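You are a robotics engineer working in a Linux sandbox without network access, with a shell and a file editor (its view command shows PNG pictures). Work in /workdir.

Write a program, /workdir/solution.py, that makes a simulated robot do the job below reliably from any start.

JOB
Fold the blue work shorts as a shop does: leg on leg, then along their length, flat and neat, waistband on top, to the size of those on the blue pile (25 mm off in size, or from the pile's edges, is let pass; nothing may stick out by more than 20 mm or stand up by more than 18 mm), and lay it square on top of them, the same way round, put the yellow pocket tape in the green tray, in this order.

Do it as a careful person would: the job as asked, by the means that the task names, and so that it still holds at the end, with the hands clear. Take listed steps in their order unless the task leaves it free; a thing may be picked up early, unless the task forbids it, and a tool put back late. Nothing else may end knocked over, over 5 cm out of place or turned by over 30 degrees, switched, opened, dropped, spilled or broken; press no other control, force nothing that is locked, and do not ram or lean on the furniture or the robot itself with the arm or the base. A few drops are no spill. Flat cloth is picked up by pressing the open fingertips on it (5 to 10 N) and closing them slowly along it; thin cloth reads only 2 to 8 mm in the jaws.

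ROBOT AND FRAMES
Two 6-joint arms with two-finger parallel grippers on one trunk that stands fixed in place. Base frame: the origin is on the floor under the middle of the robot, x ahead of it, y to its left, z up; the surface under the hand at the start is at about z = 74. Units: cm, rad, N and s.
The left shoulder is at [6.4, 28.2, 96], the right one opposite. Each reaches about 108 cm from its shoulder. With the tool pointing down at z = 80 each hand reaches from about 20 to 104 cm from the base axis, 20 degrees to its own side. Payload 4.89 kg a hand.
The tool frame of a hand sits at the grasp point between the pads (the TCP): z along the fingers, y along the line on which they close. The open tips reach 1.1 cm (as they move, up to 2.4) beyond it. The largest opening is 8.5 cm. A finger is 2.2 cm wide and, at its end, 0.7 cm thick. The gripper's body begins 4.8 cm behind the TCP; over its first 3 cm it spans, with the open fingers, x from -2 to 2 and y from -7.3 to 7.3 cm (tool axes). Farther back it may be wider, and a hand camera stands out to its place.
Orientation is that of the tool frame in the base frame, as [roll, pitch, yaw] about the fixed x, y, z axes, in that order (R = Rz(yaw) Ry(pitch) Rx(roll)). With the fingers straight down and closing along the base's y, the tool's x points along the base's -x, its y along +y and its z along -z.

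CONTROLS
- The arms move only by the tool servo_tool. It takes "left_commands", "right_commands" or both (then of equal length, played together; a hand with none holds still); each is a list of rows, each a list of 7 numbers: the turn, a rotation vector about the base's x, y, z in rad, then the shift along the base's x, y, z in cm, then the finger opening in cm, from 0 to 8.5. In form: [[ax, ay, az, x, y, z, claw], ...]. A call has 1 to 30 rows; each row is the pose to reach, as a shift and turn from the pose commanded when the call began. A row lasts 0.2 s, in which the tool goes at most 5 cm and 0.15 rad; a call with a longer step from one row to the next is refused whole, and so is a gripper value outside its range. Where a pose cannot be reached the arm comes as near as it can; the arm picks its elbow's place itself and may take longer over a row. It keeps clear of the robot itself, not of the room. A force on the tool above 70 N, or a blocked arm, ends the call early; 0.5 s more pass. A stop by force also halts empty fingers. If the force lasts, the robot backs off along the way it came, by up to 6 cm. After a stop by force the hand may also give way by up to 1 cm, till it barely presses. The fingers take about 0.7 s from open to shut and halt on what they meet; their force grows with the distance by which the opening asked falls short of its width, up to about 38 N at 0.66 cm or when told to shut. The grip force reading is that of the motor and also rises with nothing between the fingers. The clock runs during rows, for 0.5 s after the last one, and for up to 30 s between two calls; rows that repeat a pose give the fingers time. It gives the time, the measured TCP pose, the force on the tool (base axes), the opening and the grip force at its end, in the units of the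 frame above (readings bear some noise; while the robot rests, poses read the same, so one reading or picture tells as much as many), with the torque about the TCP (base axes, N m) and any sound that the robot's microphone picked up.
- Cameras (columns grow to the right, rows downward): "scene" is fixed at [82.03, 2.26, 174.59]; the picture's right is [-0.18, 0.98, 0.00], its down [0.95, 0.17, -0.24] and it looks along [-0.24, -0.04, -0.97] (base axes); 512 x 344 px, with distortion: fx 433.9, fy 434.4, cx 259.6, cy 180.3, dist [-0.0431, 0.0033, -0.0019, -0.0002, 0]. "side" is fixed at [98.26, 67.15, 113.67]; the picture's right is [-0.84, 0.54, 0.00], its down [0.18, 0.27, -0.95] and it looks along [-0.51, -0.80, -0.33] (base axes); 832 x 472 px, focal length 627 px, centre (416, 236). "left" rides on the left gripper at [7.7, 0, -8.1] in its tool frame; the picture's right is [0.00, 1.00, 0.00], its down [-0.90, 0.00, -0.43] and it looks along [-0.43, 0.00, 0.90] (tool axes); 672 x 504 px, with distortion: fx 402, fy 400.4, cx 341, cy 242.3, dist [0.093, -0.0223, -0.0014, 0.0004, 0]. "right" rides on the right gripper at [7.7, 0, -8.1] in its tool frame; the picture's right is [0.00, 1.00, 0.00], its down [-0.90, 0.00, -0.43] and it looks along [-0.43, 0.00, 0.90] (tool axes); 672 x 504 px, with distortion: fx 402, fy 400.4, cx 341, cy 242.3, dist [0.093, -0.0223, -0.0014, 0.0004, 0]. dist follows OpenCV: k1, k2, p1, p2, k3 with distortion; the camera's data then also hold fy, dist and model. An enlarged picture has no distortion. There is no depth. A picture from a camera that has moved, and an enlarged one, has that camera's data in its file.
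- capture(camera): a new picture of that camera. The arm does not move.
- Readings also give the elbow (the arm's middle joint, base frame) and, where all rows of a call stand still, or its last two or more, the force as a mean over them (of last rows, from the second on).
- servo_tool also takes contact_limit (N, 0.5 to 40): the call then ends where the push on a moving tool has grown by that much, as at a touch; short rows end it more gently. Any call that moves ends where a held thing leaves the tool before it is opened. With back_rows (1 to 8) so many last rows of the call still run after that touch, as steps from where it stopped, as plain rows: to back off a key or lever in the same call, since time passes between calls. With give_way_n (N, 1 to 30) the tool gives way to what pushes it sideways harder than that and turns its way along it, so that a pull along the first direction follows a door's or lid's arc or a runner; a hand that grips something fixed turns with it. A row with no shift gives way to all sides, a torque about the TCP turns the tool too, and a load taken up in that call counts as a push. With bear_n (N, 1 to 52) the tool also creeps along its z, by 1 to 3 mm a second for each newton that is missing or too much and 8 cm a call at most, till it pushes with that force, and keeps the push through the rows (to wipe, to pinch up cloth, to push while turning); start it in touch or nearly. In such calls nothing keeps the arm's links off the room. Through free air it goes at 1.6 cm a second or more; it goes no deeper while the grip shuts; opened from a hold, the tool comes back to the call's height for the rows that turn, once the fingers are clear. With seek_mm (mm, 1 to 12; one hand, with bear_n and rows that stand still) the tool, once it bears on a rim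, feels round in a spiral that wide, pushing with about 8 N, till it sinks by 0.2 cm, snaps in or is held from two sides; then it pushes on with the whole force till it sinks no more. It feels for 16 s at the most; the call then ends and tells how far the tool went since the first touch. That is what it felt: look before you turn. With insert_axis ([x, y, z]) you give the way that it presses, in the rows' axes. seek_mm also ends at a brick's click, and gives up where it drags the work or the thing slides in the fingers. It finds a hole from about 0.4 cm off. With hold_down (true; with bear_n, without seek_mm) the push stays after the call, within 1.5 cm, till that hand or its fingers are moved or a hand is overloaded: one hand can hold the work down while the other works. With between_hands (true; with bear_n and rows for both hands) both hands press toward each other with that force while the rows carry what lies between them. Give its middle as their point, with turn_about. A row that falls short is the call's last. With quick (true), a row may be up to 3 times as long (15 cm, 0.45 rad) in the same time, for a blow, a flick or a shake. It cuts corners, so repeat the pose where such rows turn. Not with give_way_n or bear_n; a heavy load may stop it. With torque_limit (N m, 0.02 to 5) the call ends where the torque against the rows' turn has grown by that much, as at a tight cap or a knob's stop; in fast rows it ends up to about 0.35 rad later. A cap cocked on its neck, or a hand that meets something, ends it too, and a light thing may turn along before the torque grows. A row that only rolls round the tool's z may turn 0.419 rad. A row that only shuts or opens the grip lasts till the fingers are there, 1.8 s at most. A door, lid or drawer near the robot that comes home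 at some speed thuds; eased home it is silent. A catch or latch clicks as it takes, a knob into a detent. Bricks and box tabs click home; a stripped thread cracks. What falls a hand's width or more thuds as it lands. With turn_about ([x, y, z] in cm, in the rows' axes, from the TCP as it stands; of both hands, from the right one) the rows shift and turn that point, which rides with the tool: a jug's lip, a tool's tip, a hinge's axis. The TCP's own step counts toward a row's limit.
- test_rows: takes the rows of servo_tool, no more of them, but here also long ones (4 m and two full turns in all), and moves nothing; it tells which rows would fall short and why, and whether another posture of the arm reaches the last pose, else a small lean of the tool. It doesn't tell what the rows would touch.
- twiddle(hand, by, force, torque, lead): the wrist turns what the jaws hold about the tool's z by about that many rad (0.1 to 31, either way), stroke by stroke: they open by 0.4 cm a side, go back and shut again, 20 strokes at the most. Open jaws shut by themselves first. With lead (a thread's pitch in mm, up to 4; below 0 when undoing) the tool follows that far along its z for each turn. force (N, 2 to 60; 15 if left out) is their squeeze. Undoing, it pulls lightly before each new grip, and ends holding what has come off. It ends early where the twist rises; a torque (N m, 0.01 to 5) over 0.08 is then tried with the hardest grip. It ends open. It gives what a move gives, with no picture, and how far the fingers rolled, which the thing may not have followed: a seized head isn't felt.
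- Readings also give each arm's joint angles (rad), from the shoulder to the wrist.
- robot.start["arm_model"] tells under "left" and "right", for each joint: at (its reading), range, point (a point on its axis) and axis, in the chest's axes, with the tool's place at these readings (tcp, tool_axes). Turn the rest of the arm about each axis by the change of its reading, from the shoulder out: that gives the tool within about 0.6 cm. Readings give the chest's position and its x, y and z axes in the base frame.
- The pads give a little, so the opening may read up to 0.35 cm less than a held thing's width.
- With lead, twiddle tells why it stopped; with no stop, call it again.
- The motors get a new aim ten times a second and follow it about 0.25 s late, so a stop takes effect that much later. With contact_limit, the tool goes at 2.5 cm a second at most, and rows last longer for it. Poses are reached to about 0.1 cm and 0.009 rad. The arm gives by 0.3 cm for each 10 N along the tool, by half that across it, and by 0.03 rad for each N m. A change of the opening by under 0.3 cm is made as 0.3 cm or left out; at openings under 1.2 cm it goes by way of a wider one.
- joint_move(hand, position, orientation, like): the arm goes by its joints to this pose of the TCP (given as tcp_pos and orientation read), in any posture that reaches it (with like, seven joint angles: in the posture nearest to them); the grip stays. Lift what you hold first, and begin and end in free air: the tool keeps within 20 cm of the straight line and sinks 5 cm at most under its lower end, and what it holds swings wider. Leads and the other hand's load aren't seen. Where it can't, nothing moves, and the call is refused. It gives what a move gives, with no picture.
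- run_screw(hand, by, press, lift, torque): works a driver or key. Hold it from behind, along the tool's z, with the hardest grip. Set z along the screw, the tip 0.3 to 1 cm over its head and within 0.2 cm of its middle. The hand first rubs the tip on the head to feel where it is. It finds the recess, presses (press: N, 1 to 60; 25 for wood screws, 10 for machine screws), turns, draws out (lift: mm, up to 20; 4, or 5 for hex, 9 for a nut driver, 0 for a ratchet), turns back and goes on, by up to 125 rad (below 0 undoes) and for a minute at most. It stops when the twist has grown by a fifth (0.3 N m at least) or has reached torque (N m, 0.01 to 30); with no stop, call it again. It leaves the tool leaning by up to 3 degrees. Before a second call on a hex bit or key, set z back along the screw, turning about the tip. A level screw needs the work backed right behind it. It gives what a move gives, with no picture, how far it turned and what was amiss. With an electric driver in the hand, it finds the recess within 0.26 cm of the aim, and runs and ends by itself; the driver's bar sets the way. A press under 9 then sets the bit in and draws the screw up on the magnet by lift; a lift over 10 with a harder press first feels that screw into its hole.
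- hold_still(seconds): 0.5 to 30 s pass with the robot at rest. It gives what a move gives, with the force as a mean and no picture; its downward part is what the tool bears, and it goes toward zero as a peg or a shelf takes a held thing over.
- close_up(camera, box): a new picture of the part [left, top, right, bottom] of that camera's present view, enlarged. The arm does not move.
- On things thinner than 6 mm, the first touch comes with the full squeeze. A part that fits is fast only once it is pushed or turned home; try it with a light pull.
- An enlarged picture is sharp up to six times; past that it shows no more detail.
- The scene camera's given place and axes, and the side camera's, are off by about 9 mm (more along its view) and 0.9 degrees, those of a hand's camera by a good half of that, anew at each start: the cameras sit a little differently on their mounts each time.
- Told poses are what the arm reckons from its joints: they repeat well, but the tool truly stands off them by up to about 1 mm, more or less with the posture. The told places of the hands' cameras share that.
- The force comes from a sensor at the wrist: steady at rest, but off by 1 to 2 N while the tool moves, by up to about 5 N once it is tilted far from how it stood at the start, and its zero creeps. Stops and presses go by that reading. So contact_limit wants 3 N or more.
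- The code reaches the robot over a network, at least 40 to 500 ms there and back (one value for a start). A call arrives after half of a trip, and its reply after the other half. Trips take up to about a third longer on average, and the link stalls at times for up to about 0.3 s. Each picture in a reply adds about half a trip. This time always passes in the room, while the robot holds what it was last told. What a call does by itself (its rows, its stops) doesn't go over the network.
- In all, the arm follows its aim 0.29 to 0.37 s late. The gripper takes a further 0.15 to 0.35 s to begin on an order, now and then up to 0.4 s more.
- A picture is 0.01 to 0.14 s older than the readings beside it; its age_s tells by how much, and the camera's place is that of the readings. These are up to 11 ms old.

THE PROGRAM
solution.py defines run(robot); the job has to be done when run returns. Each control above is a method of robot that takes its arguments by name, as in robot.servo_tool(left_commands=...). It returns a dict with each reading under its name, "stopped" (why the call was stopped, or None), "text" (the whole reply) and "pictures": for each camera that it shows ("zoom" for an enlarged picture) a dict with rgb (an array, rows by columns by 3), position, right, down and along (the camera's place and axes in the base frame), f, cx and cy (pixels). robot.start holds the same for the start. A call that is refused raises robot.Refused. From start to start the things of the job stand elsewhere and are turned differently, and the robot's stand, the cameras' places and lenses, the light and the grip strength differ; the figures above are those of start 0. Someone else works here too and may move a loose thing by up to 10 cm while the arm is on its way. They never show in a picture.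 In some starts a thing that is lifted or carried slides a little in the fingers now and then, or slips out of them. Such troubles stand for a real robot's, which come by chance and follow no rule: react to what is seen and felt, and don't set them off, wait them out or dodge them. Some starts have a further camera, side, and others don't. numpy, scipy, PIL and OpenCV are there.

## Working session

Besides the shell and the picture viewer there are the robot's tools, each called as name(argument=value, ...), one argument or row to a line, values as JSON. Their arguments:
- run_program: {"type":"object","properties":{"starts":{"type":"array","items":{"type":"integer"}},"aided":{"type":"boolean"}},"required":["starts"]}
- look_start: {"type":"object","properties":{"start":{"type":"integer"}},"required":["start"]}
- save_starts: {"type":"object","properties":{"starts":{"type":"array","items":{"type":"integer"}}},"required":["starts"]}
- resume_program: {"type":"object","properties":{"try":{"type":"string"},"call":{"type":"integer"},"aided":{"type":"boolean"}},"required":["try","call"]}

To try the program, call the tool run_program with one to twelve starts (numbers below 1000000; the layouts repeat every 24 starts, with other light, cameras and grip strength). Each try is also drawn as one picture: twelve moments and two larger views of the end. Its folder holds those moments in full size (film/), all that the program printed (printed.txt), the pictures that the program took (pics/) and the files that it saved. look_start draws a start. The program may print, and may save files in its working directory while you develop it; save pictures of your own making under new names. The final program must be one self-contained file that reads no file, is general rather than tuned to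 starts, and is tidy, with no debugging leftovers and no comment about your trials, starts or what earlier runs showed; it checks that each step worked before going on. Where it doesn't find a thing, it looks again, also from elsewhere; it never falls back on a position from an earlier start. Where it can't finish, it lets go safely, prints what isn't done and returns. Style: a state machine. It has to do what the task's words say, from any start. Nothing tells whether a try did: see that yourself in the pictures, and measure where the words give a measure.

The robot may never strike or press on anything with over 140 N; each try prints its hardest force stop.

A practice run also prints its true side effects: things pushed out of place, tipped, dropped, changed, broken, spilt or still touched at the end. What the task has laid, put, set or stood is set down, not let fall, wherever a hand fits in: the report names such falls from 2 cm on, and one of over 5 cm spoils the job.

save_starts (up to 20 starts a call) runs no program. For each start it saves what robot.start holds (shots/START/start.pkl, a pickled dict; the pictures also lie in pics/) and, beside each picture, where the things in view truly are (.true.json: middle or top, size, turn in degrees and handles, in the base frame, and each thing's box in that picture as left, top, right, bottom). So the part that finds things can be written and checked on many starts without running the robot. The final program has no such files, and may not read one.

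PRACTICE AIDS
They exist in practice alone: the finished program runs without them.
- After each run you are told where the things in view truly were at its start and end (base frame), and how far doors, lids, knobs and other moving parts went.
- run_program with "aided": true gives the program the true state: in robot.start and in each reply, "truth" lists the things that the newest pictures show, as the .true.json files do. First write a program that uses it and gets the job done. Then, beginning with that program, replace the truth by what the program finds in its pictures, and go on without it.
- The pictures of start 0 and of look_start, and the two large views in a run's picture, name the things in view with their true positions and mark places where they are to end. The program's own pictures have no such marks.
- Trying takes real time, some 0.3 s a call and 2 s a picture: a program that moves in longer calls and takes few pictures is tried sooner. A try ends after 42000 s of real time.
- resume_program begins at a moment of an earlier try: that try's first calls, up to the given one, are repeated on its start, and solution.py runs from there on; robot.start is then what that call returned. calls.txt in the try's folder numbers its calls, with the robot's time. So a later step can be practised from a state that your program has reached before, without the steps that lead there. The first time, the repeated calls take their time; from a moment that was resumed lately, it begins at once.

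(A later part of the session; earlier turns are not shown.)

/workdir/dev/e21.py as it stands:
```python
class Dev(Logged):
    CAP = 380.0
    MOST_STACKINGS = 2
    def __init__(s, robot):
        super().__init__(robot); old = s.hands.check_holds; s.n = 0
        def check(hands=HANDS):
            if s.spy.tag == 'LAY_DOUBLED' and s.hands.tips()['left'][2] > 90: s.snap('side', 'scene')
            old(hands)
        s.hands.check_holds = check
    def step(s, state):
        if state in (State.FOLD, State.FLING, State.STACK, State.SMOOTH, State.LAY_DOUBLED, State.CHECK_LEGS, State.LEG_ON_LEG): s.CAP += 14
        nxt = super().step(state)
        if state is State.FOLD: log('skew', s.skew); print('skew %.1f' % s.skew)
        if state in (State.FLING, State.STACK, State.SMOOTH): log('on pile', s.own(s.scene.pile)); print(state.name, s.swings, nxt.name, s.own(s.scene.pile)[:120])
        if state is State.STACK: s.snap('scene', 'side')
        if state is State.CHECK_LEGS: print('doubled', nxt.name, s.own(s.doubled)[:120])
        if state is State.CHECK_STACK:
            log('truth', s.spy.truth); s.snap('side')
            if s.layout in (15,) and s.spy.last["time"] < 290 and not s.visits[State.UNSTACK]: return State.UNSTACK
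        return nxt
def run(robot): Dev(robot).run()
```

View /tmp/a.png

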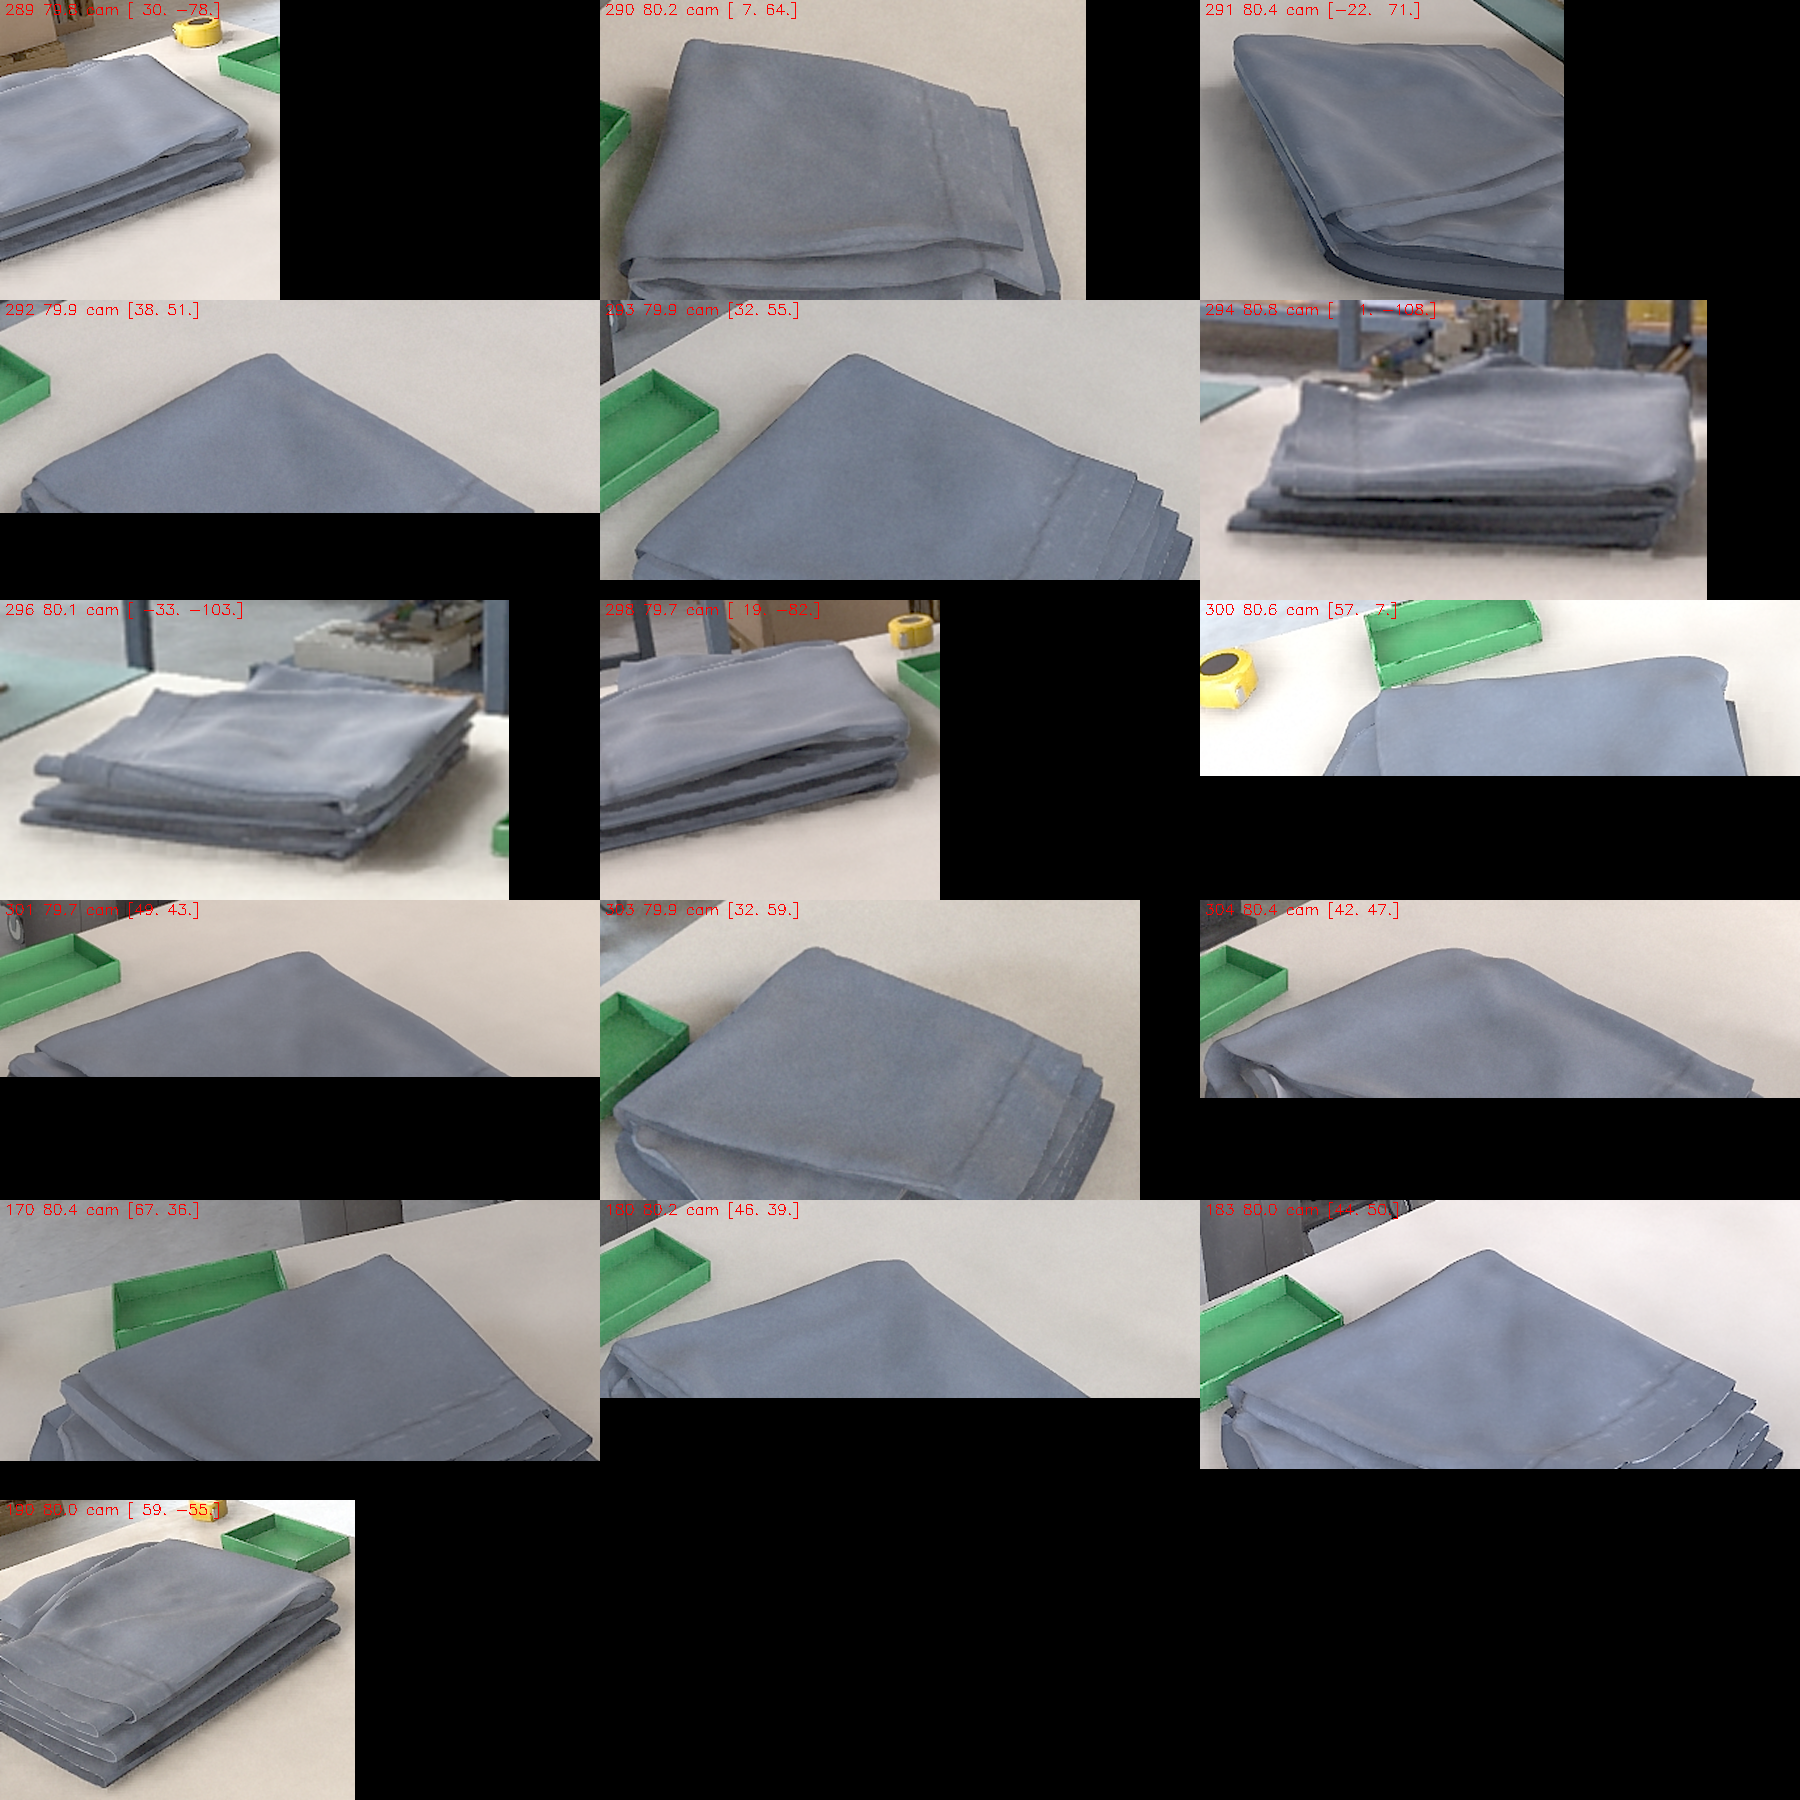

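```bash
cd /workdir/dev; grep -n "pat\b\|'pat'\|PRESS" e1[0-8].py | cut -c1-260 | head -20; grep -h "pat" ../runs/01[0-9]_*/printed.txt | cut -c1-260 | head -50
```

```text
e10.py:27:        s.views(); print('end', s.own(P)); log(s.spy.truth); s.tag('pat')
e10.py:34:            b.move().shift(['right'], 5.0 * UP, grip=0.4).run(); log('pat', ab, 'tip z %.2f' % z, s.own(P))
e11.py:11:    def pat(s, hand, xy, yaw, force, height, frame, rows=5):
e11.py:14:        if not p: return log('no pat', xy)
e11.py:19:        b.move().shift([hand], 5.5 * UP).run(); log('pat', frame.local(xy), force, 'tip z %.2f' % z, s.own(frame))
e11.py:35:        s.pat('left', np.array([94.0, 11.5]), 0.0, 8.0, 0.7, D)
e11.py:36:        s.pat('left', np.array([94.0, 11.5]), 0.0, 25.0, 0.7, D, 12)
e11.py:37:        s.pat('left', np.array([91.8, 11.7]), 0.0, 15.0, 0.7, D)
e11.py:38:        s.pat('left', np.array([50.8, -1.0]), 0.0, 15.0, 0.7, D)
e11.py:56:        for ab in ((24.5, 2.5), (24.5, 17.0), (1.5, 2.8), (1.5, 13.0), (1.5, 24.5)): s.pat('right', P.place(ab), P.yaw, 15.0, 4.4, P)
e12.py:7:        if state in (State.PRESS, State.CHECK_STACK): s.CAP += 20
e12.py:9:        if state in (State.STACK, State.PRESS): log('on pile', s.own(s.scene.pile)); print(state.name, s.own(s.scene.pile)[:120])
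e12.py:10:        if state is State.CHECK_STACK and nxt is not State.PRESS:
patted C [21.3, 2.0, 77.4] W [19.6, 20.0, 78.3] [18.8, 19.2, 77.6] H [15.9, 30.0, 78.4] [12.6, 26.8, 77.8] top 83.3 box [[0.0, 1.4], [1.3, 29.5], [16.9, 30.5], [21.3, 2.0]]
patted C [18.5, 3.6, 77.5] W [15.5, 19.2, 77.3] [13.2, 14.8, 77.3] H [15.8, 28.5, 78.0] [12.6, 27.8, 78.1] top 83.2 box [[0.6, 27.5], [15.3, 29.1], [18.8, 0.8], [1.2, 0.1]]
patted C [14.1, 2.0, 78.2] W [16.6, 20.4, 77.7] [13.3, 14.3, 77.4] H [13.5, 27.1, 77.8] [12.7, 29.0, 77.4] top 82.8 box [[0.2, 28.0], [14.8, 27.2], [13.3, 0.5], [1.3, 0.6]]
patted C [27.1, 0.3, 79.5] W [26.9, 19.1, 79.2] [28.4, 16.6, 77.7] H [19.9, 29.2, 79.5] [19.0, 30.4, 77.3] top 80.1 box [[0.2, 27.9], [19.0, 30.4], [27.3, -0.2], [1.1, 0.4]]
```

```bash
cd /workdir/dev; ls; wc -l core.py job.py e21.py; cat core.py
```

```text
all.sh
c1.py
c2.py
chain.py
chain10.py
chain11.py
chain2.py
chain3.py
chain4.py
chain5.py
chain6.py
chain7.py
chain8.py
chain9.py
core.py
core_e11.py
core_e12.py
core_e13.py
core_e13a.py
core_e14.py
core_e15.py
core_e16.py
core_e17.py
core_e18.py
core_e19.py
core_e20.py
core_e4.py
core_e5.py
dbg.py
dbl.py
dbl2.py
e1.py
e10.py
e11.py
e12.py
e13.py
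e14.py
e15.py
e16.py
e17.py
e18.py
e19.py
e2.py
e21.py
e3.py
e4.py
e5.py
e6.py
f1.py
final_v1.py
fl.py
fz1.py
fz2.py
geo.py
ideal.py
job.py
job_e11.py
job_e12.py
job_e13.py
job_e13a.py
job_e14.py
job_e15.py
job_e16.py
job_e17.py
job_e18.py
job_e19.py
job_e20.py
judge.py
judge2.py
kin.py
lib0.py
m1.png
m15.png
m2.png
m3.png
m9.png
maps.py
mk.sh
mk36.py
mock.py
mont.py
mp.py
off.py
p20.py
r1.py
r11.py
r12.py
r13.py
r14.py
r15.py
r16.py
r17.py
r18.py
r19.py
r2.py
r3.py
r4.py
r5.py
r6.py
res
s1.py
s10.py
s11.py
s12.py
s13.py
s14.py
s15.py
s16.py
s17.py
s18.py
s19.py
s2.py
s20.py
s21.py
s22.py
s23.py
s24.py
s25.py
s26.py
s27.py
s28.py
s29.py
s3.py
s30.py
s31.py
s32.py
s33.py
s4.py
s5.py
s6.py
s7.py
s8.py
s9.py
sd.py
six.sh
skills.py
skills_e4.py
skills_e5.py
t1.py
t2.py
t3.py
v1.py
v2.py
v3.py
w1.py
w2.py
w3.py
w4.py
w5.py
w6.py
w7.py
x1.py
  729 core.py
  940 job.py
   21 e21.py
 1690 total
"""Folds the work shorts onto their pile, then puts the pocket tape in the tray.

Lengths are in cm and angles in degrees, in the robot's base frame.
"""
from collections import Counter, namedtuple
from enum import Enum, auto
from itertools import product

import cv2
import numpy as np
from scipy.ndimage import map_coordinates
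from scipy.optimize import least_squares
from scipy.spatial.transform import Rotation

HANDS = ("left", "right")
SIDE = {"left": 1.0, "right": -1.0}
OTHER = {"left": "right", "right": "left"}
TABLE_Z = 74.0
UP = np.array([0.0, 0.0, 1.0])
DOWN = np.diag([-1.0, 1.0, -1.0])
WIDE = 8.5
FINGERTIP = 2.4
HAND_CORNERS = np.array([(10.0, -2.0, -8.1), (10.0, 2.0, -8.1), *product((-2.0, 2.0), (-7.3, 7.3), (-4.8,))])

WAIST, BAND, RISE, HIP, LENGTH = 37.6, 4.0, 28.7, 27.3, 46.5
HALF_SHORTS = np.array([(0.0, 0.0), (0.0, WAIST / 2), (-27.0, HIP), (-LENGTH, 29.7), (-LENGTH, 5.5), (-RISE, 0.0)])
HALF_WIDTHS = ((-2.0, 18.9), (-12.0, 22.8), (-21.0, 25.0))
TAPE_LABEL_Z = TABLE_Z + 2.6
TAPE_GRIP_Z = TABLE_Z + 2.5
TRAY_MIDDLE_Z = TABLE_Z + 1.2
TRAY_OUTLINE = np.array([(-7.0, -4.3), (7.0, -4.3), (7.0, 4.3), (-7.0, 4.3)])
PILE_SIZE = np.array([26.9, 30.6])
PILE_TOP = TABLE_Z + 3.2
PILE_OUTLINE = np.array([(0.0, -0.2), (26.9, 0.0), (26.9, 19.0), (23.0, 19.0), (19.4, 21.2), (19.4, 28.8),
                         (18.0, 28.9), (17.9, 30.4), (4.0, 29.0), (0.0, 27.3)])


# ---------------------------------------------------------------- geometry

def first(items):
    """The first item that is there, or None."""
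    return next((item for item in items if item is not None), None)


def unit(v):
    v = np.asarray(v, float)
    return v / max(np.linalg.norm(v), 1e-9)


def dist(a, b):
    return float(np.linalg.norm(np.asarray(a, float) - b))


def mix(a, b, share):
    return a + share * (b - a)


def heading(v):
    return float(np.degrees(np.arctan2(v[1], v[0])))


def direction(degrees):
    return np.array([np.cos(np.radians(degrees)), np.sin(np.radians(degrees))])


def left_of(v):
    return np.array([-v[1], v[0]])


def wrap(degrees, period=360.0):
    return (degrees + period / 2) % period - period / 2


def at(xy, z):
    return np.array([xy[0], xy[1], z], float)


def turn(axis, degrees):
    return Rotation.from_rotvec(unit(axis) * np.radians(degrees)).as_matrix()


def tool(yaw, tilt=0.0, towards=None):
    """Fingers down and turned by yaw, then their tips swung by tilt towards a heading."""
    axis = at(-left_of(direction(yaw if towards is None else towards)), 0.0)
    return turn(axis, tilt) @ turn(UP, yaw) @ DOWN


def finger_reach(opening):
    """How far the fingertips stand beyond the TCP."""
    return FINGERTIP - 0.017 * opening ** 2


class Arm:
    """Closed-form reach and link positions of one arm."""

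    OFFSET, UPPER, FORE, WRIST, TOOL = 13.3, 42.5, 39.2, 10.0, 24.2

    def __init__(self, start, hand):
        self.side = SIDE[hand]
        self.base = np.add(start["arm_model"][hand]["point"][0], start["chest position"])

    def azimuth(self, pos):
        d = np.asarray(pos[:2], float) - self.base[:2]
        return heading(d) + self.side * np.degrees(np.arcsin(self.OFFSET / max(np.linalg.norm(d), 14.0)))

    def wrist(self, pos, rot):
        centre = pos - self.TOOL * rot[:, 2]
        normal = at(left_of(direction(self.azimuth(centre))), 0.0)
        axis = unit(np.cross(rot[:, 2], normal))
        return centre, normal, axis, centre - self.WRIST * axis + self.side * self.OFFSET * normal

    def roll(self, pose):
        """How far the last joint is turned from the middle of its range."""
        axis = self.wrist(pose.pos, pose.rot)[2]
        return heading((-axis @ pose.rot[:, 0], axis @ pose.rot[:, 1]))

    def reaches(self, pos, rot, spare=1.5):
        _, normal, axis, wrist = self.wrist(pos, rot)
        return (17.0 < dist(wrist, self.base) < self.UPPER + self.FORE - spare
                and abs(normal @ rot[:, 2]) < 0.9 and axis @ rot[:, 0] < 0.9)

    def within(self, pos, rot, spare=1.5):
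        """The place, drawn in or out as far as the reach asks."""
        to_base = (self.base - pos)[:2]
        step = at(unit(to_base) * np.sign(np.linalg.norm(to_base) - 55.0), 0.0)
        return next((pos + k * step for k in range(13) if self.reaches(pos + k * step, rot, spare)), pos)

    def leaning_path(self, tips, rot, spare=1.5):
        """Poses with the shut fingertips at the tips, all swung out or in from rot as little as the reach asks.

        A pose is raised a little where the hand's body would touch the table.
        """
        axis = at(-left_of(direction(self.azimuth(tips[-1]))), 0.0)
        for tilt in sorted(np.arange(-50.0, 100.0, 2.5), key=abs):
            leaned = turn(axis, tilt) @ rot
            places = np.array(tips) - FINGERTIP * leaned[:, 2]
            raised = np.maximum(TABLE_Z + 0.8 - places[:, 2] - (HAND_CORNERS @ leaned[2]).min(), 0.0)
            places[:, 2] += raised
            if leaned[2, 2] < 0.2 and raised.max() < 4.5 and all(self.reaches(pos, leaned, spare) for pos in places[::-1]):
                return [Pose(pos, leaned) for pos in places]
        return None

    def leaning(self, tip, rot):
        return first(self.leaning_path([tip], rot) or [])

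    def spheres(self, pos, rot):
        """Centres and radii of balls that cover the arm and its hand."""
        centre, normal, axis, wrist = self.wrist(pos, rot)
        line, span = unit(wrist - self.base), dist(wrist, self.base)
        along = (self.UPPER ** 2 - self.FORE ** 2 + span ** 2) / (2 * span)
        elbow = self.base + along * line + np.sqrt(max(self.UPPER ** 2 - along ** 2, 0)) * np.cross(line, normal)
        inward = -self.side * self.OFFSET * normal
        links = [(self.base + inward, elbow + inward, 7.5), (elbow + inward, elbow, 7.5), (elbow, wrist, 6.5),
                 (wrist, wrist + inward, 6.5), (wrist + inward - 3 * axis, centre, 6.5),
                 (centre - 3 * rot[:, 2], pos - 12 * rot[:, 2], 6.0),
                 (pos + rot @ [0, -5, -7], pos + rot @ [0, 5, -7], 4.0),
                 (pos + rot @ [0, -4, -1], pos + rot @ [0, 4, -1], 3.0),
                 (pos + rot @ [4, 0, -12], pos + rot @ [8, 0, -9], 4.0)]
        parts = [np.linspace([*a, r], [*b, r], int(dist(a, b) / 3) + 2) for a, b, r in links]
        return np.vstack(parts)


# ---------------------------------------------------------------- motion

class Trouble(Exception):
    """A step did not go as planned; the state machine decides how to go on."""


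class Pose(namedtuple("Pose", "pos rot grip", defaults=(None, None, None))):

    @property
    def tip(self):
        return self.pos + FINGERTIP * self.rot[:, 2]


class Move:
    """Rows of 0.2 s for one or both hands, put together leg by leg and then played."""

    def __init__(self, body):
        self.body = body
        self.rows = [dict(body.aim)]
        self.hands = set()

    def end(self, hand):
        return self.rows[-1][hand]

    def to(self, goals, step=4.5, rows=1, smooth=False):
        """A leg to the goals, as straight as the reach allows; what a goal leaves out stays as it is."""
        legs = {}
        for hand, goal in goals.items():
            start = self.end(hand)
            shift = np.zeros(3) if goal.pos is None else goal.pos - start.pos
            spin = np.zeros(3) if goal.rot is None else Rotation.from_matrix(goal.rot @ start.rot.T).as_rotvec()
            legs[hand] = start, shift, spin, 0.0 if goal.grip is None else goal.grip - start.grip
            rows = max(rows, np.linalg.norm(shift) / step, np.linalg.norm(spin) / (0.03 * max(step, 4.5)))
        count = int(np.ceil(rows * (1.5 if smooth else 1.0) - 1e-6))
        for s in np.arange(1, count + 1) / count:
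            s = s * s * (3 - 2 * s) if smooth else s
            row = dict(self.rows[-1])
            for hand, (start, shift, spin, widen) in legs.items():
                pos, rot = start.pos + s * shift, Rotation.from_rotvec(s * spin).as_matrix() @ start.rot
                row[hand] = Pose(self.body.arm[hand].within(pos, rot, 0.5) if s < 1.0 else pos, rot, start.grip + s * widen)
            self.rows.append(row)
        self.hands.update(goals)
        return self

    def shift(self, hands, by, grip=None, **pace):
        return self.to({h: Pose(self.end(h).pos + by, None, grip) for h in hands}, **pace)

    def wait(self, hands, rows, grip=None):
        """Stays in place but for a hair's breadth, as rows that stand still would each wait for the fingers."""
        for row in range(rows):
            self.to({h: Pose(self.end(h).pos + (0.12 * (-1) ** row, 0.0, 0.0), None,
                             None if grip is None else mix(self.end(h).grip, grip, 1 / (rows - row))) for h in hands})
        return self

    def run(self, **options):
        stopped = self.play(**options)
        if stopped:
            raise Trouble(stopped)

    def play(self, **options):
        """Returns why the robot stopped early, or None."""
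        body, todo = self.body, self.rows[1:]
        while todo:
            rows = {h: np.array([self.command(body.aim[h], row[h]) for row in todo[:30]]) for h in self.hands}
            turned = np.max([np.linalg.norm(r[:, :3], axis=1) for r in rows.values()], axis=0)
            count = max(int(np.cumprod(turned < 2.0).sum()), 1)
            steps = np.vstack([np.diff(r[:count], axis=0, prepend=0.0) for r in rows.values()])
            quick = np.linalg.norm(steps[:, 3:6], axis=1).max() > 4.98 or np.linalg.norm(steps[:, :3], axis=1).max() > 0.149
            commands = {h + "_commands": np.round(r[:count], 4).tolist() for h, r in rows.items()}
            body.state = body.robot.servo_tool(**commands, **options, **({"quick": True} if quick else {}))
            last, todo = todo[count - 1], todo[count:]
            for hand in self.hands:
                body.aim[hand] = Pose(body.pos(hand), body.rot(hand), last[hand].grip)
            if body.state["stopped"]:
                return body.state["stopped"]
            if any(dist(body.pos(h), last[h].pos) > 2.5 or dist(body.rot(h), last[h].rot) > 0.12 for h in self.hands):
                return "an arm fell short"
        return None

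    @staticmethod
    def command(base, pose):
        return [*Rotation.from_matrix(pose.rot @ base.rot.T).as_rotvec(), *(pose.pos - base.pos), np.clip(pose.grip, 0.0, WIDE)]


class Body:
    """The robot's two hands: where they are, and what they see."""

    CAMERA = np.array([7.7, 0.0, -8.1])
    SIGHT = 21.0

    def __init__(self, robot):
        self.robot = robot
        self.state = robot.start
        self.arm = {h: Arm(robot.start, h) for h in HANDS}
        self.mounting = {}
        self.aim = {h: Pose(self.pos(h), self.rot(h), WIDE if self.opening(h) > 1.6 else 0.0) for h in HANDS}

    def pos(self, hand):
        return np.array(self.state[hand + "_tcp_pos"], float)

    def rot(self, hand):
        return Rotation.from_euler("xyz", self.state[hand + "_orientation"]).as_matrix()

    def opening(self, hand):
        return self.state[hand + "_opening"]

    def move(self):
        return Move(self)

    def gap(self, poses):
        """The least distance between the two arms."""
        a, b = (self.arm[h].spheres(poses[h].pos, poses[h].rot) for h in HANDS)
        return float((np.linalg.norm(a[:, None, :3] - b[:, :3], axis=2) - a[:, None, 3] - b[:, 3]).min())

    def viewpoint(self, hand, target, distance, yaw=None):
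        """The most upright pose from which the camera sees a place on the table clear of the fingers."""
        arm = self.arm[hand]
        azimuth = arm.azimuth(target)
        side = at(left_of(direction(azimuth if yaw is None else yaw)), 0.0)
        for slant in np.radians(sorted(np.arange(-40.0, 70.0, 4.0), key=lambda s: abs(s - 1.0))):
            sight = at(np.sin(slant) * direction(azimuth), -np.cos(slant))
            y = unit(side - (side @ sight) * sight)
            z = turn(y, self.SIGHT) @ sight
            rot = np.column_stack([np.cross(y, z), y, z])
            pos = at(target, TABLE_Z) - distance * sight - rot @ self.CAMERA
            if arm.reaches(pos, rot):
                return Pose(pos, rot, WIDE)
        raise Trouble("no view of that place")

    def capture(self, camera):
        """A picture, with the parts that the robot itself hides marked."""
        pic = remounted(self.robot.capture(camera=camera)["pictures"][camera], self.mounting.get(camera, np.zeros(6)))
        hidden = robot_mask(pic, camera, {h: (self.arm[h], self.pos(h), self.rot(h), self.opening(h)) for h in HANDS})
        return {**pic, "camera": camera, "hidden": hidden}


# ---------------------------------------------------------------- pictures

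def camera_axes(pic):
    return np.array([pic["right"], pic["down"], pic["along"]], float).T


def remounted(pic, error):
    """The picture with its camera shifted and turned by the error, in the camera's own axes."""
    axes = camera_axes(pic)
    right, down, along = (axes @ Rotation.from_rotvec(error[3:], degrees=True).as_matrix()).T
    return {**pic, "position": pic["position"] + axes @ error[:3], "right": right, "down": down, "along": along}


def mounting_error(sightings):
    """The camera's error that makes its sightings of one mark agree, and the worst miss that is left."""
    def misses(x):
        found = []
        for pic, point in sightings:
            moved = remounted(pic, x[:6])
            ray = camera_axes(moved) @ camera_axes(pic).T @ (point - pic["position"])
            found.append((moved["position"] + ray * (point[2] - moved["position"][2]) / ray[2])[:2] - x[6:])
        return np.ravel(found)

    fit = least_squares(lambda x: np.r_[misses(x) / 0.15, x[:6] / 0.5], np.r_[np.zeros(6), sightings[-1][1][:2]]).x
< truncated lines 480-590 >
....green = colour[..., 1] - colour[..., 0]
        self.blue = colour[..., 2] - colour[..., 0]
        grey = np.log(cv2.GaussianBlur(pic["rgb"].astype(np.float32).sum(2), (0, 0), 0.7) + 10.0)
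        self.grey = cv2.GaussianBlur(cv2.remap(grey, pixels, None, cv2.INTER_LINEAR), (0, 0), 0.8)

    def table(self):
        return self.seen & (self.light > -0.42) & (np.abs(self.blue) < 0.12) & (np.abs(self.green) < 0.07)

    def cloth(self):
        return (self.seen & (self.blue - 0.2 * self.light > 0.3) & (self.blue > -0.1) & (self.light < -0.3)
                & (self.green < 0.72 * self.blue + 0.08))

    def yellow(self):
        return self.seen & (self.blue < -0.55) & (self.green < 0.1) & (self.green > -0.31) & (self.light > -0.9)

    def tray(self):
        return self.seen & (self.green > 0.4) & (self.green - self.blue > 0.3)


def cloth_in(views):
    """Cells that some view shows as cloth and none as bare table."""
    return np.any([v.cloth() for v in views], axis=0) & ~np.any([v.table() for v in views], axis=0)


def best_span(values):
    """First and last index of the run with the largest sum."""
    total = np.r_[0.0, np.cumsum(values)]
    last = int(np.argmax(total - np.minimum.accumulate(total)))
    return int(np.argmin(total[:last + 1])), last


def best_path(gain, bend):
    """For each row the column of the path that gathers the most gain, where a step sideways costs bend."""
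    total, steps = gain[0], []
    for row in gain[1:]:
        ways = np.array([np.r_[-np.inf, total[:-1]] - bend, total, np.r_[total[1:], -np.inf] - bend])
        total = ways.max(0) + row
        steps.append(ways.argmax(0) - 1)
    path = [int(total.argmax())]
    for step in steps[::-1]:
        path.insert(0, path[0] + step[path[0]])
    return np.arange(len(gain)), np.array(path)


class Table:
    """The rectangle of the table top; inward points from its near edge to its far edge."""

    def __init__(self, views):
        votes = np.zeros(Grid.SHAPE, np.float32)
        for v in views:
            plain = v.table()
            votes += np.where(plain, np.clip(1.4 + 5 * v.light, -0.3, 1), np.where(v.cloth() | v.tray(), -0.05, -1.0)) * v.seen
        votes = np.clip(votes, -1, 1) - 0.02
        parts = Grid.blobs(Grid.morph(votes > 0.5, cv2.MORPH_OPEN, 1.5), 1500.0)
        if not parts:
            raise Trouble("the table is not in view")
        (cx, cy), (w, h), angle = cv2.minAreaRect(Grid.outline(parts[0]).astype(np.float32))
        angle += 90.0 if w > h else 0.0
        angle += 180.0 if direction(angle) @ (cx, cy) < 0 else 0.0
        fits = [self.fit(votes, np.array([cx, cy]), angle + change) for change in np.arange(-6.0, 6.1, 0.5)]
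        _, self.yaw, self.middle, self.half = max(fits, key=lambda f: f[0])
        self.yaw = wrap(self.yaw)
        self.inward = direction(self.yaw)
        self.across = left_of(self.inward)
        self.mask = self.clearance(Grid.XY) > 0.0

    @staticmethod
    def fit(votes, middle, yaw):
        steps = np.arange(-80.0, 80.0, 0.5)
        axes = np.array([direction(yaw), left_of(direction(yaw))])
        cut = Grid.read(votes, middle + steps[:, None, None] * axes[0] + steps[None, :, None] * axes[1])
        rows, cols = (130, 190), (90, 230)
        for _ in range(3):
            rows = best_span(cut[:, cols[0]:cols[1]].sum(1))
            cols = best_span(cut[rows[0]:rows[1]].sum(0))
        spans = np.array([rows, cols]) * 0.5 - 80.25
        return cut[rows[0]:rows[1], cols[0]:cols[1]].sum(), yaw, middle + spans.mean(1) @ axes, np.diff(spans)[:, 0] / 2

    def clearance(self, xy):
        """How far a point lies inside the nearest edge."""
        d = np.asarray(xy) - self.middle
        return np.minimum(self.half[0] - np.abs(d @ self.inward), self.half[1] - np.abs(d @ self.across))


def inward_at(mask, point, radius=5.0):
    inside = Grid.XY[mask]
    return unit(inside[np.linalg.norm(inside - point, axis=1) < radius].mean(0) - point)


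def corners(mask, radius=4.0):
    """Convex corners of an outline, the sharpest first, as (tip, inward direction, opening angle)."""
    size = 2 * int(radius / Grid.CELL) + 1
    disc = cv2.getStructuringElement(cv2.MORPH_ELLIPSE, (size, size)).astype(np.float32)
    line = Grid.outline(mask)
    angle = 360.0 * Grid.read(cv2.filter2D(mask.astype(np.float32), -1, disc / disc.sum()), line)
    found = []
    for k in np.argsort(angle):
        if angle[k] > 150.0:
            break
        if all(dist(line[k], tip) > 1.5 * radius for tip, _, _ in found):
            found.append((line[k], inward_at(mask, line[k]), float(angle[k])))
    return found


class Frame:
    """Axes of a thing on the table: a runs along its length, b to the right of that."""

    def __init__(self, origin, yaw):
        self.origin, self.yaw = np.asarray(origin, float), yaw
        self.a = direction(yaw)
        self.b = -left_of(self.a)

    def place(self, ab):
        return self.origin + np.asarray(ab, float) @ np.array([self.a, self.b])

    def local(self, xy):
        return (np.asarray(xy) - self.origin) @ np.array([self.a, self.b]).T

    def moved(self, ab):
        return Frame(self.place(ab), self.yaw)

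    def along(self, points, weights=None):
        """The frame shifted sideways and turned so that its a axis runs through the points."""
        slope, offset = np.polyfit(*self.local(points).T, 1, w=weights)
        return Frame(self.place((0.0, offset)), self.yaw - np.degrees(np.arctan(slope)))


def patch(a_range, b_range, count=8):
    return np.array([(a, b) for a in np.linspace(*a_range, count) for b in np.linspace(*b_range, count)])


def line_between(start, end, spacing=0.5):
    return np.linspace(start, end, int(dist(start, end) / spacing) + 2)


def along_outline(polygon, spacing=1.0):
    return np.vstack([line_between(p, q, spacing)[:-1] for p, q in zip(polygon, np.roll(polygon, -1, axis=0))])


def whole_part(view, mask, table, least, most):
    """The largest part of the mask on the table, if its area is right and all of it is in the picture."""
    parts = Grid.blobs(Grid.morph(mask & (table.clearance(Grid.XY) > -1.0), cv2.MORPH_CLOSE, 0.5), least)
    return next((part for part in parts if Grid.area(part) < most and view.seen[Grid.morph(part, cv2.MORPH_DILATE, 0.5)].all()), None)


def find_tape(pic, table):
    view = TopView(pic, TAPE_LABEL_Z, table.mask)
    part = whole_part(view, view.yellow(), table, 12.0, 50.0)
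    if part is None or table.clearance(Grid.XY[part].mean(0)) < 1.0 or np.ptp(Grid.XY[part], axis=0).max() > 10.0:
        return None
    label = part & (view.light < -0.7) & (view.blue > -0.3)
    return Frame(Grid.XY[label if Grid.area(label) > 2.0 else part].mean(0), table.yaw)


def find_tray(pic, table):
    view = TopView(pic, TRAY_MIDDLE_Z, table.mask)
    part = whole_part(view, view.tray(), table, 70.0, 250.0)
    if part is None:
        return None
    middle, (w, h), angle = cv2.minAreaRect(Grid.outline(part).astype(np.float32))
    return Frame(middle, angle + (90.0 if h > w else 0.0))


def find_pile(pics, table):
    """The pile's frame, from the corner where its fold meets its straight side."""
    views = [TopView(pic, PILE_TOP - 0.6, table.mask) for pic in pics]
    cloth = Grid.morph(cloth_in(views) & (table.clearance(Grid.XY) > -2.0), cv2.MORPH_CLOSE, 0.5)
    votes = np.where(cloth, 1.0, -1.0 * np.any([v.seen for v in views], axis=0)).astype(np.float32)[::4, ::4]
    middle, best = PILE_SIZE / 2, (-np.inf,)
    for yaw in range(0, 360, 6):
        shape = np.round(Frame((25, 25), yaw).place(PILE_OUTLINE - middle) * 16).astype(np.int32)
        inside = cv2.fillPoly(np.zeros((51, 51), np.uint8), [shape], 1, shift=4)
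        ring = cv2.dilate(inside, np.ones((5, 5), np.uint8)) - inside
        score = cv2.filter2D(votes, -1, (inside / inside.sum() - ring / ring.sum()).astype(np.float32) / 2)
        cell = np.unravel_index(np.argmax(score), score.shape)
        best = max(best, (score[cell], yaw, *Grid.XY[::4, ::4][cell]))
    if best[0] < 0.76:
        return None
    outside, rim = Grid.outside(cloth), along_outline(PILE_OUTLINE) - middle
    start = np.array(best[1:])
    fit = least_squares(lambda p: outside(Frame(p[1:] + start[1:] - 10.0, p[0] + start[0] - 10.0).place(rim)), [10.0] * 3,
                        loss="cauchy", f_scale=0.5, diff_step=0.01).x + start - 10.0
    return Frame(fit[1:], wrap(fit[0])).moved(-middle)


def far_edge(pic, pile, table):
    """How far the cloth reaches ahead, in lanes along the pile's length; NaN in lanes that are hidden."""
    view, ahead = TopView(pic, PILE_TOP, table.mask), np.arange(22.0, 40.0, 0.25)
    lanes = pile.place(np.dstack(np.meshgrid(ahead, np.arange(4.0, 14.1))))
    cloth, bare = Grid.read(view.cloth(), lanes) & (table.clearance(lanes) > 1.0), Grid.read(view.seen & ~view.cloth(), lanes)
    ends = [best_span(lane)[1] for lane in cloth * 1.0 - bare]
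    return np.array([ahead[end - 1] if end and lane[end:end + 6].any() else np.nan for end, lane in zip(ends, bare | (table.clearance(lanes) < 1.0))])


def stack_fault(pic, pile, table):
    """What is amiss with the shorts on the pile, or None."""
    view = TopView(pic, PILE_TOP + 0.8, table.mask)
    shape = Grid.fill(pile.place(PILE_OUTLINE))
    unshaded = view.blue > 0.5 * np.median(view.blue[shape])
    cloth = Grid.morph(view.cloth() & unshaded & (table.clearance(Grid.XY) > 1.5), cv2.MORPH_OPEN, 0.5)
    stack = first(part for part in Grid.blobs(cloth, 300.0) if (part & shape).any())
    if stack is None:
        raise Trouble("the pile is not in view")
    if np.max(np.abs(pile.local(Grid.XY[stack]) - PILE_SIZE / 2) - PILE_SIZE / 2) > 2.5 or Grid.depth(~shape)[stack].max() > 3.5:
        return "the shorts stick out over the pile"
    grey = Grid.sample(view.grey, pile.place(np.dstack(np.meshgrid(np.arange(3.25, 25.3, 0.25), np.arange(2.5, 15.6, 0.5)))))
    ridge = np.clip(grey[:, 3:-3] - np.maximum(grey[:, :-6], grey[:, 6:]), -0.05, 0.2)
    return "a fold runs across the top of the shorts" if ridge[best_path(ridge, 0.004)].mean() > 0.07 else None


class Shorts:
    """The shorts as they lie on the table, seen from above."""

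    def __init__(self, views, mask):
        self.views, self.mask = views, mask
        self.outside = Grid.outside(mask)
        self.outline = Grid.outline(mask)
        self.middle = Grid.XY[mask].mean(0)
        self.area = Grid.area(mask)
        self.seen = np.any([view.seen for view in views], axis=0)

    def all_in_view(self, table):
        rim = Grid.morph(self.mask, cv2.MORPH_DILATE, 1.0) & ~self.mask & table.mask
        return bool(rim.any() and self.seen[rim].mean() > 0.95)

    def edge(self, start, way, most):
        """How far one goes from start before leaving the cloth."""
        steps = np.arange(0.0, most, 0.1)
        inside = self.outside(start + steps[:, None] * way) < 0.0
        return most if inside.all() else float(steps[np.argmin(inside)])

    def farthest(self, way):
        return self.outline[np.argmax(self.outline @ way)]

    def two_corners(self, frame, flare):
        """The left and the right corner of the end that the frame points to; with more flare, ones farther to the sides."""
        return [self.farthest(frame.a - SIDE[h] * flare * frame.b) for h in HANDS]

    def notch(self, start, end):
        """How far the cloth's edge recedes from the line between two points."""
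        return float(self.outside(line_between(mix(start, end, 0.25), mix(start, end, 0.75))).max())

    def trace(self, frame, length, stray):
        """Follows a stitched line back from the frame's origin; gives its points and how plain each is."""
        strip = frame.place(np.dstack(np.meshgrid(-np.arange(0.0, length, 0.5), np.arange(-stray - 0.5, stray + 0.51, 0.25), indexing="ij")))
        gain = 0.0
        for view in self.views:
            grey = Grid.sample(view.grey, strip)
            valley = np.minimum(grey[:, :-4], grey[:, 4:]) - grey[:, 2:-2]
            faint = np.maximum(grey[:, :-4], grey[:, 4:]) - grey[:, 2:-2] < 0.2
            gain = np.maximum(gain, np.clip((valley - 0.008) / 0.018, 0.0, 1.4) * faint * Grid.read(view.seen, strip[:, 2:-2]))
        path = best_path(gain, 0.3)
        return strip[:, 2:-2][path], np.minimum(gain[path], 1.0)

    def centre_seam(self, guess):
        """The frame at the waist's end of the centre seam, and the crotch, of shorts that lie with their waist where the guess points."""
        for _ in range(2):
            left, right = self.two_corners(guess, 0.5)
            guess = Frame(mix(left, right, 0.5), heading(left - right) - 90.0)
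        across = np.arange(-8.0, 8.1, 0.25)
        depths = np.array([15.0 + self.edge(guess.place((-15.0, b)), -guess.a, 25.0) for b in across])
        seam = Frame(guess.origin, heading(guess.origin - guess.place((-depths.min(), across[depths < depths.min() + 0.8].mean()))))
        points, plain = self.trace(seam.moved((-5.5, 0.0)), 20.0, 4.0)
        if plain.mean() > 0.6:
            seam = seam.along(points, plain + 0.01)
        top, crotch = (seam.place((start + way * self.edge(seam.place((start, 0.0)), way * seam.a, 20.0), 0.0)) for start, way in ((-8.0, 1.0), (-18.0, -1.0)))
        return Frame(top, seam.yaw), crotch

    def widths(self, seam):
        """By how much each half is wider than a flat one, from the waist down to the hip."""
        return np.array([[8.0 + self.edge(seam.place((a, 8.0 * side)), side * seam.b, 26.0) - width
                          for a, width in HALF_WIDTHS] for side in (-1.0, 1.0)])

    def band(self, seam):
        """How far the waistband's stitching lies from the waist's edge: less than its depth where it is tucked under."""
        points, plain = self.trace(Frame(seam.place((-4.5, -14.0)), seam.yaw + 90.0), 28.0, 3.5)
        return float(-np.median(seam.local(points[14:-14])[:, 0])) if plain.mean() > 0.5 else BAND

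    def doubled(self, guess):
        """The frame at the waist's end of the fold of shorts that lie leg on leg."""
        frame = guess
        for _ in range(2):
            starts = frame.place([(a, 10.0) for a in np.arange(-26.0, -3.9, 1.0)])
            frame = frame.along([start - self.edge(start, -frame.b, 16.0) * frame.b for start in starts])
        ahead = np.median([self.edge(frame.place((-10.0, b)), frame.a, 18.0) for b in np.arange(2.0, 14.0)])
        return frame.moved((ahead - 10.0, 0.0))

    def lacks(self, polygon, table):
        """How far the cloth falls short of a shape's outline, where that lies on the table."""
        rim = along_outline(polygon)
        rim = rim[(table.clearance(rim) > 1.5) & Grid.read(self.seen, rim)]
        return float(self.outside(rim).max()) if len(rim) else np.inf

    def beyond(self, polygon):
        """How far the cloth sticks out of a shape, and where."""
        out = Grid.read(Grid.depth(~Grid.fill(polygon)), self.outline)
        return float(out.max()), self.outline[np.argmax(out)]
```

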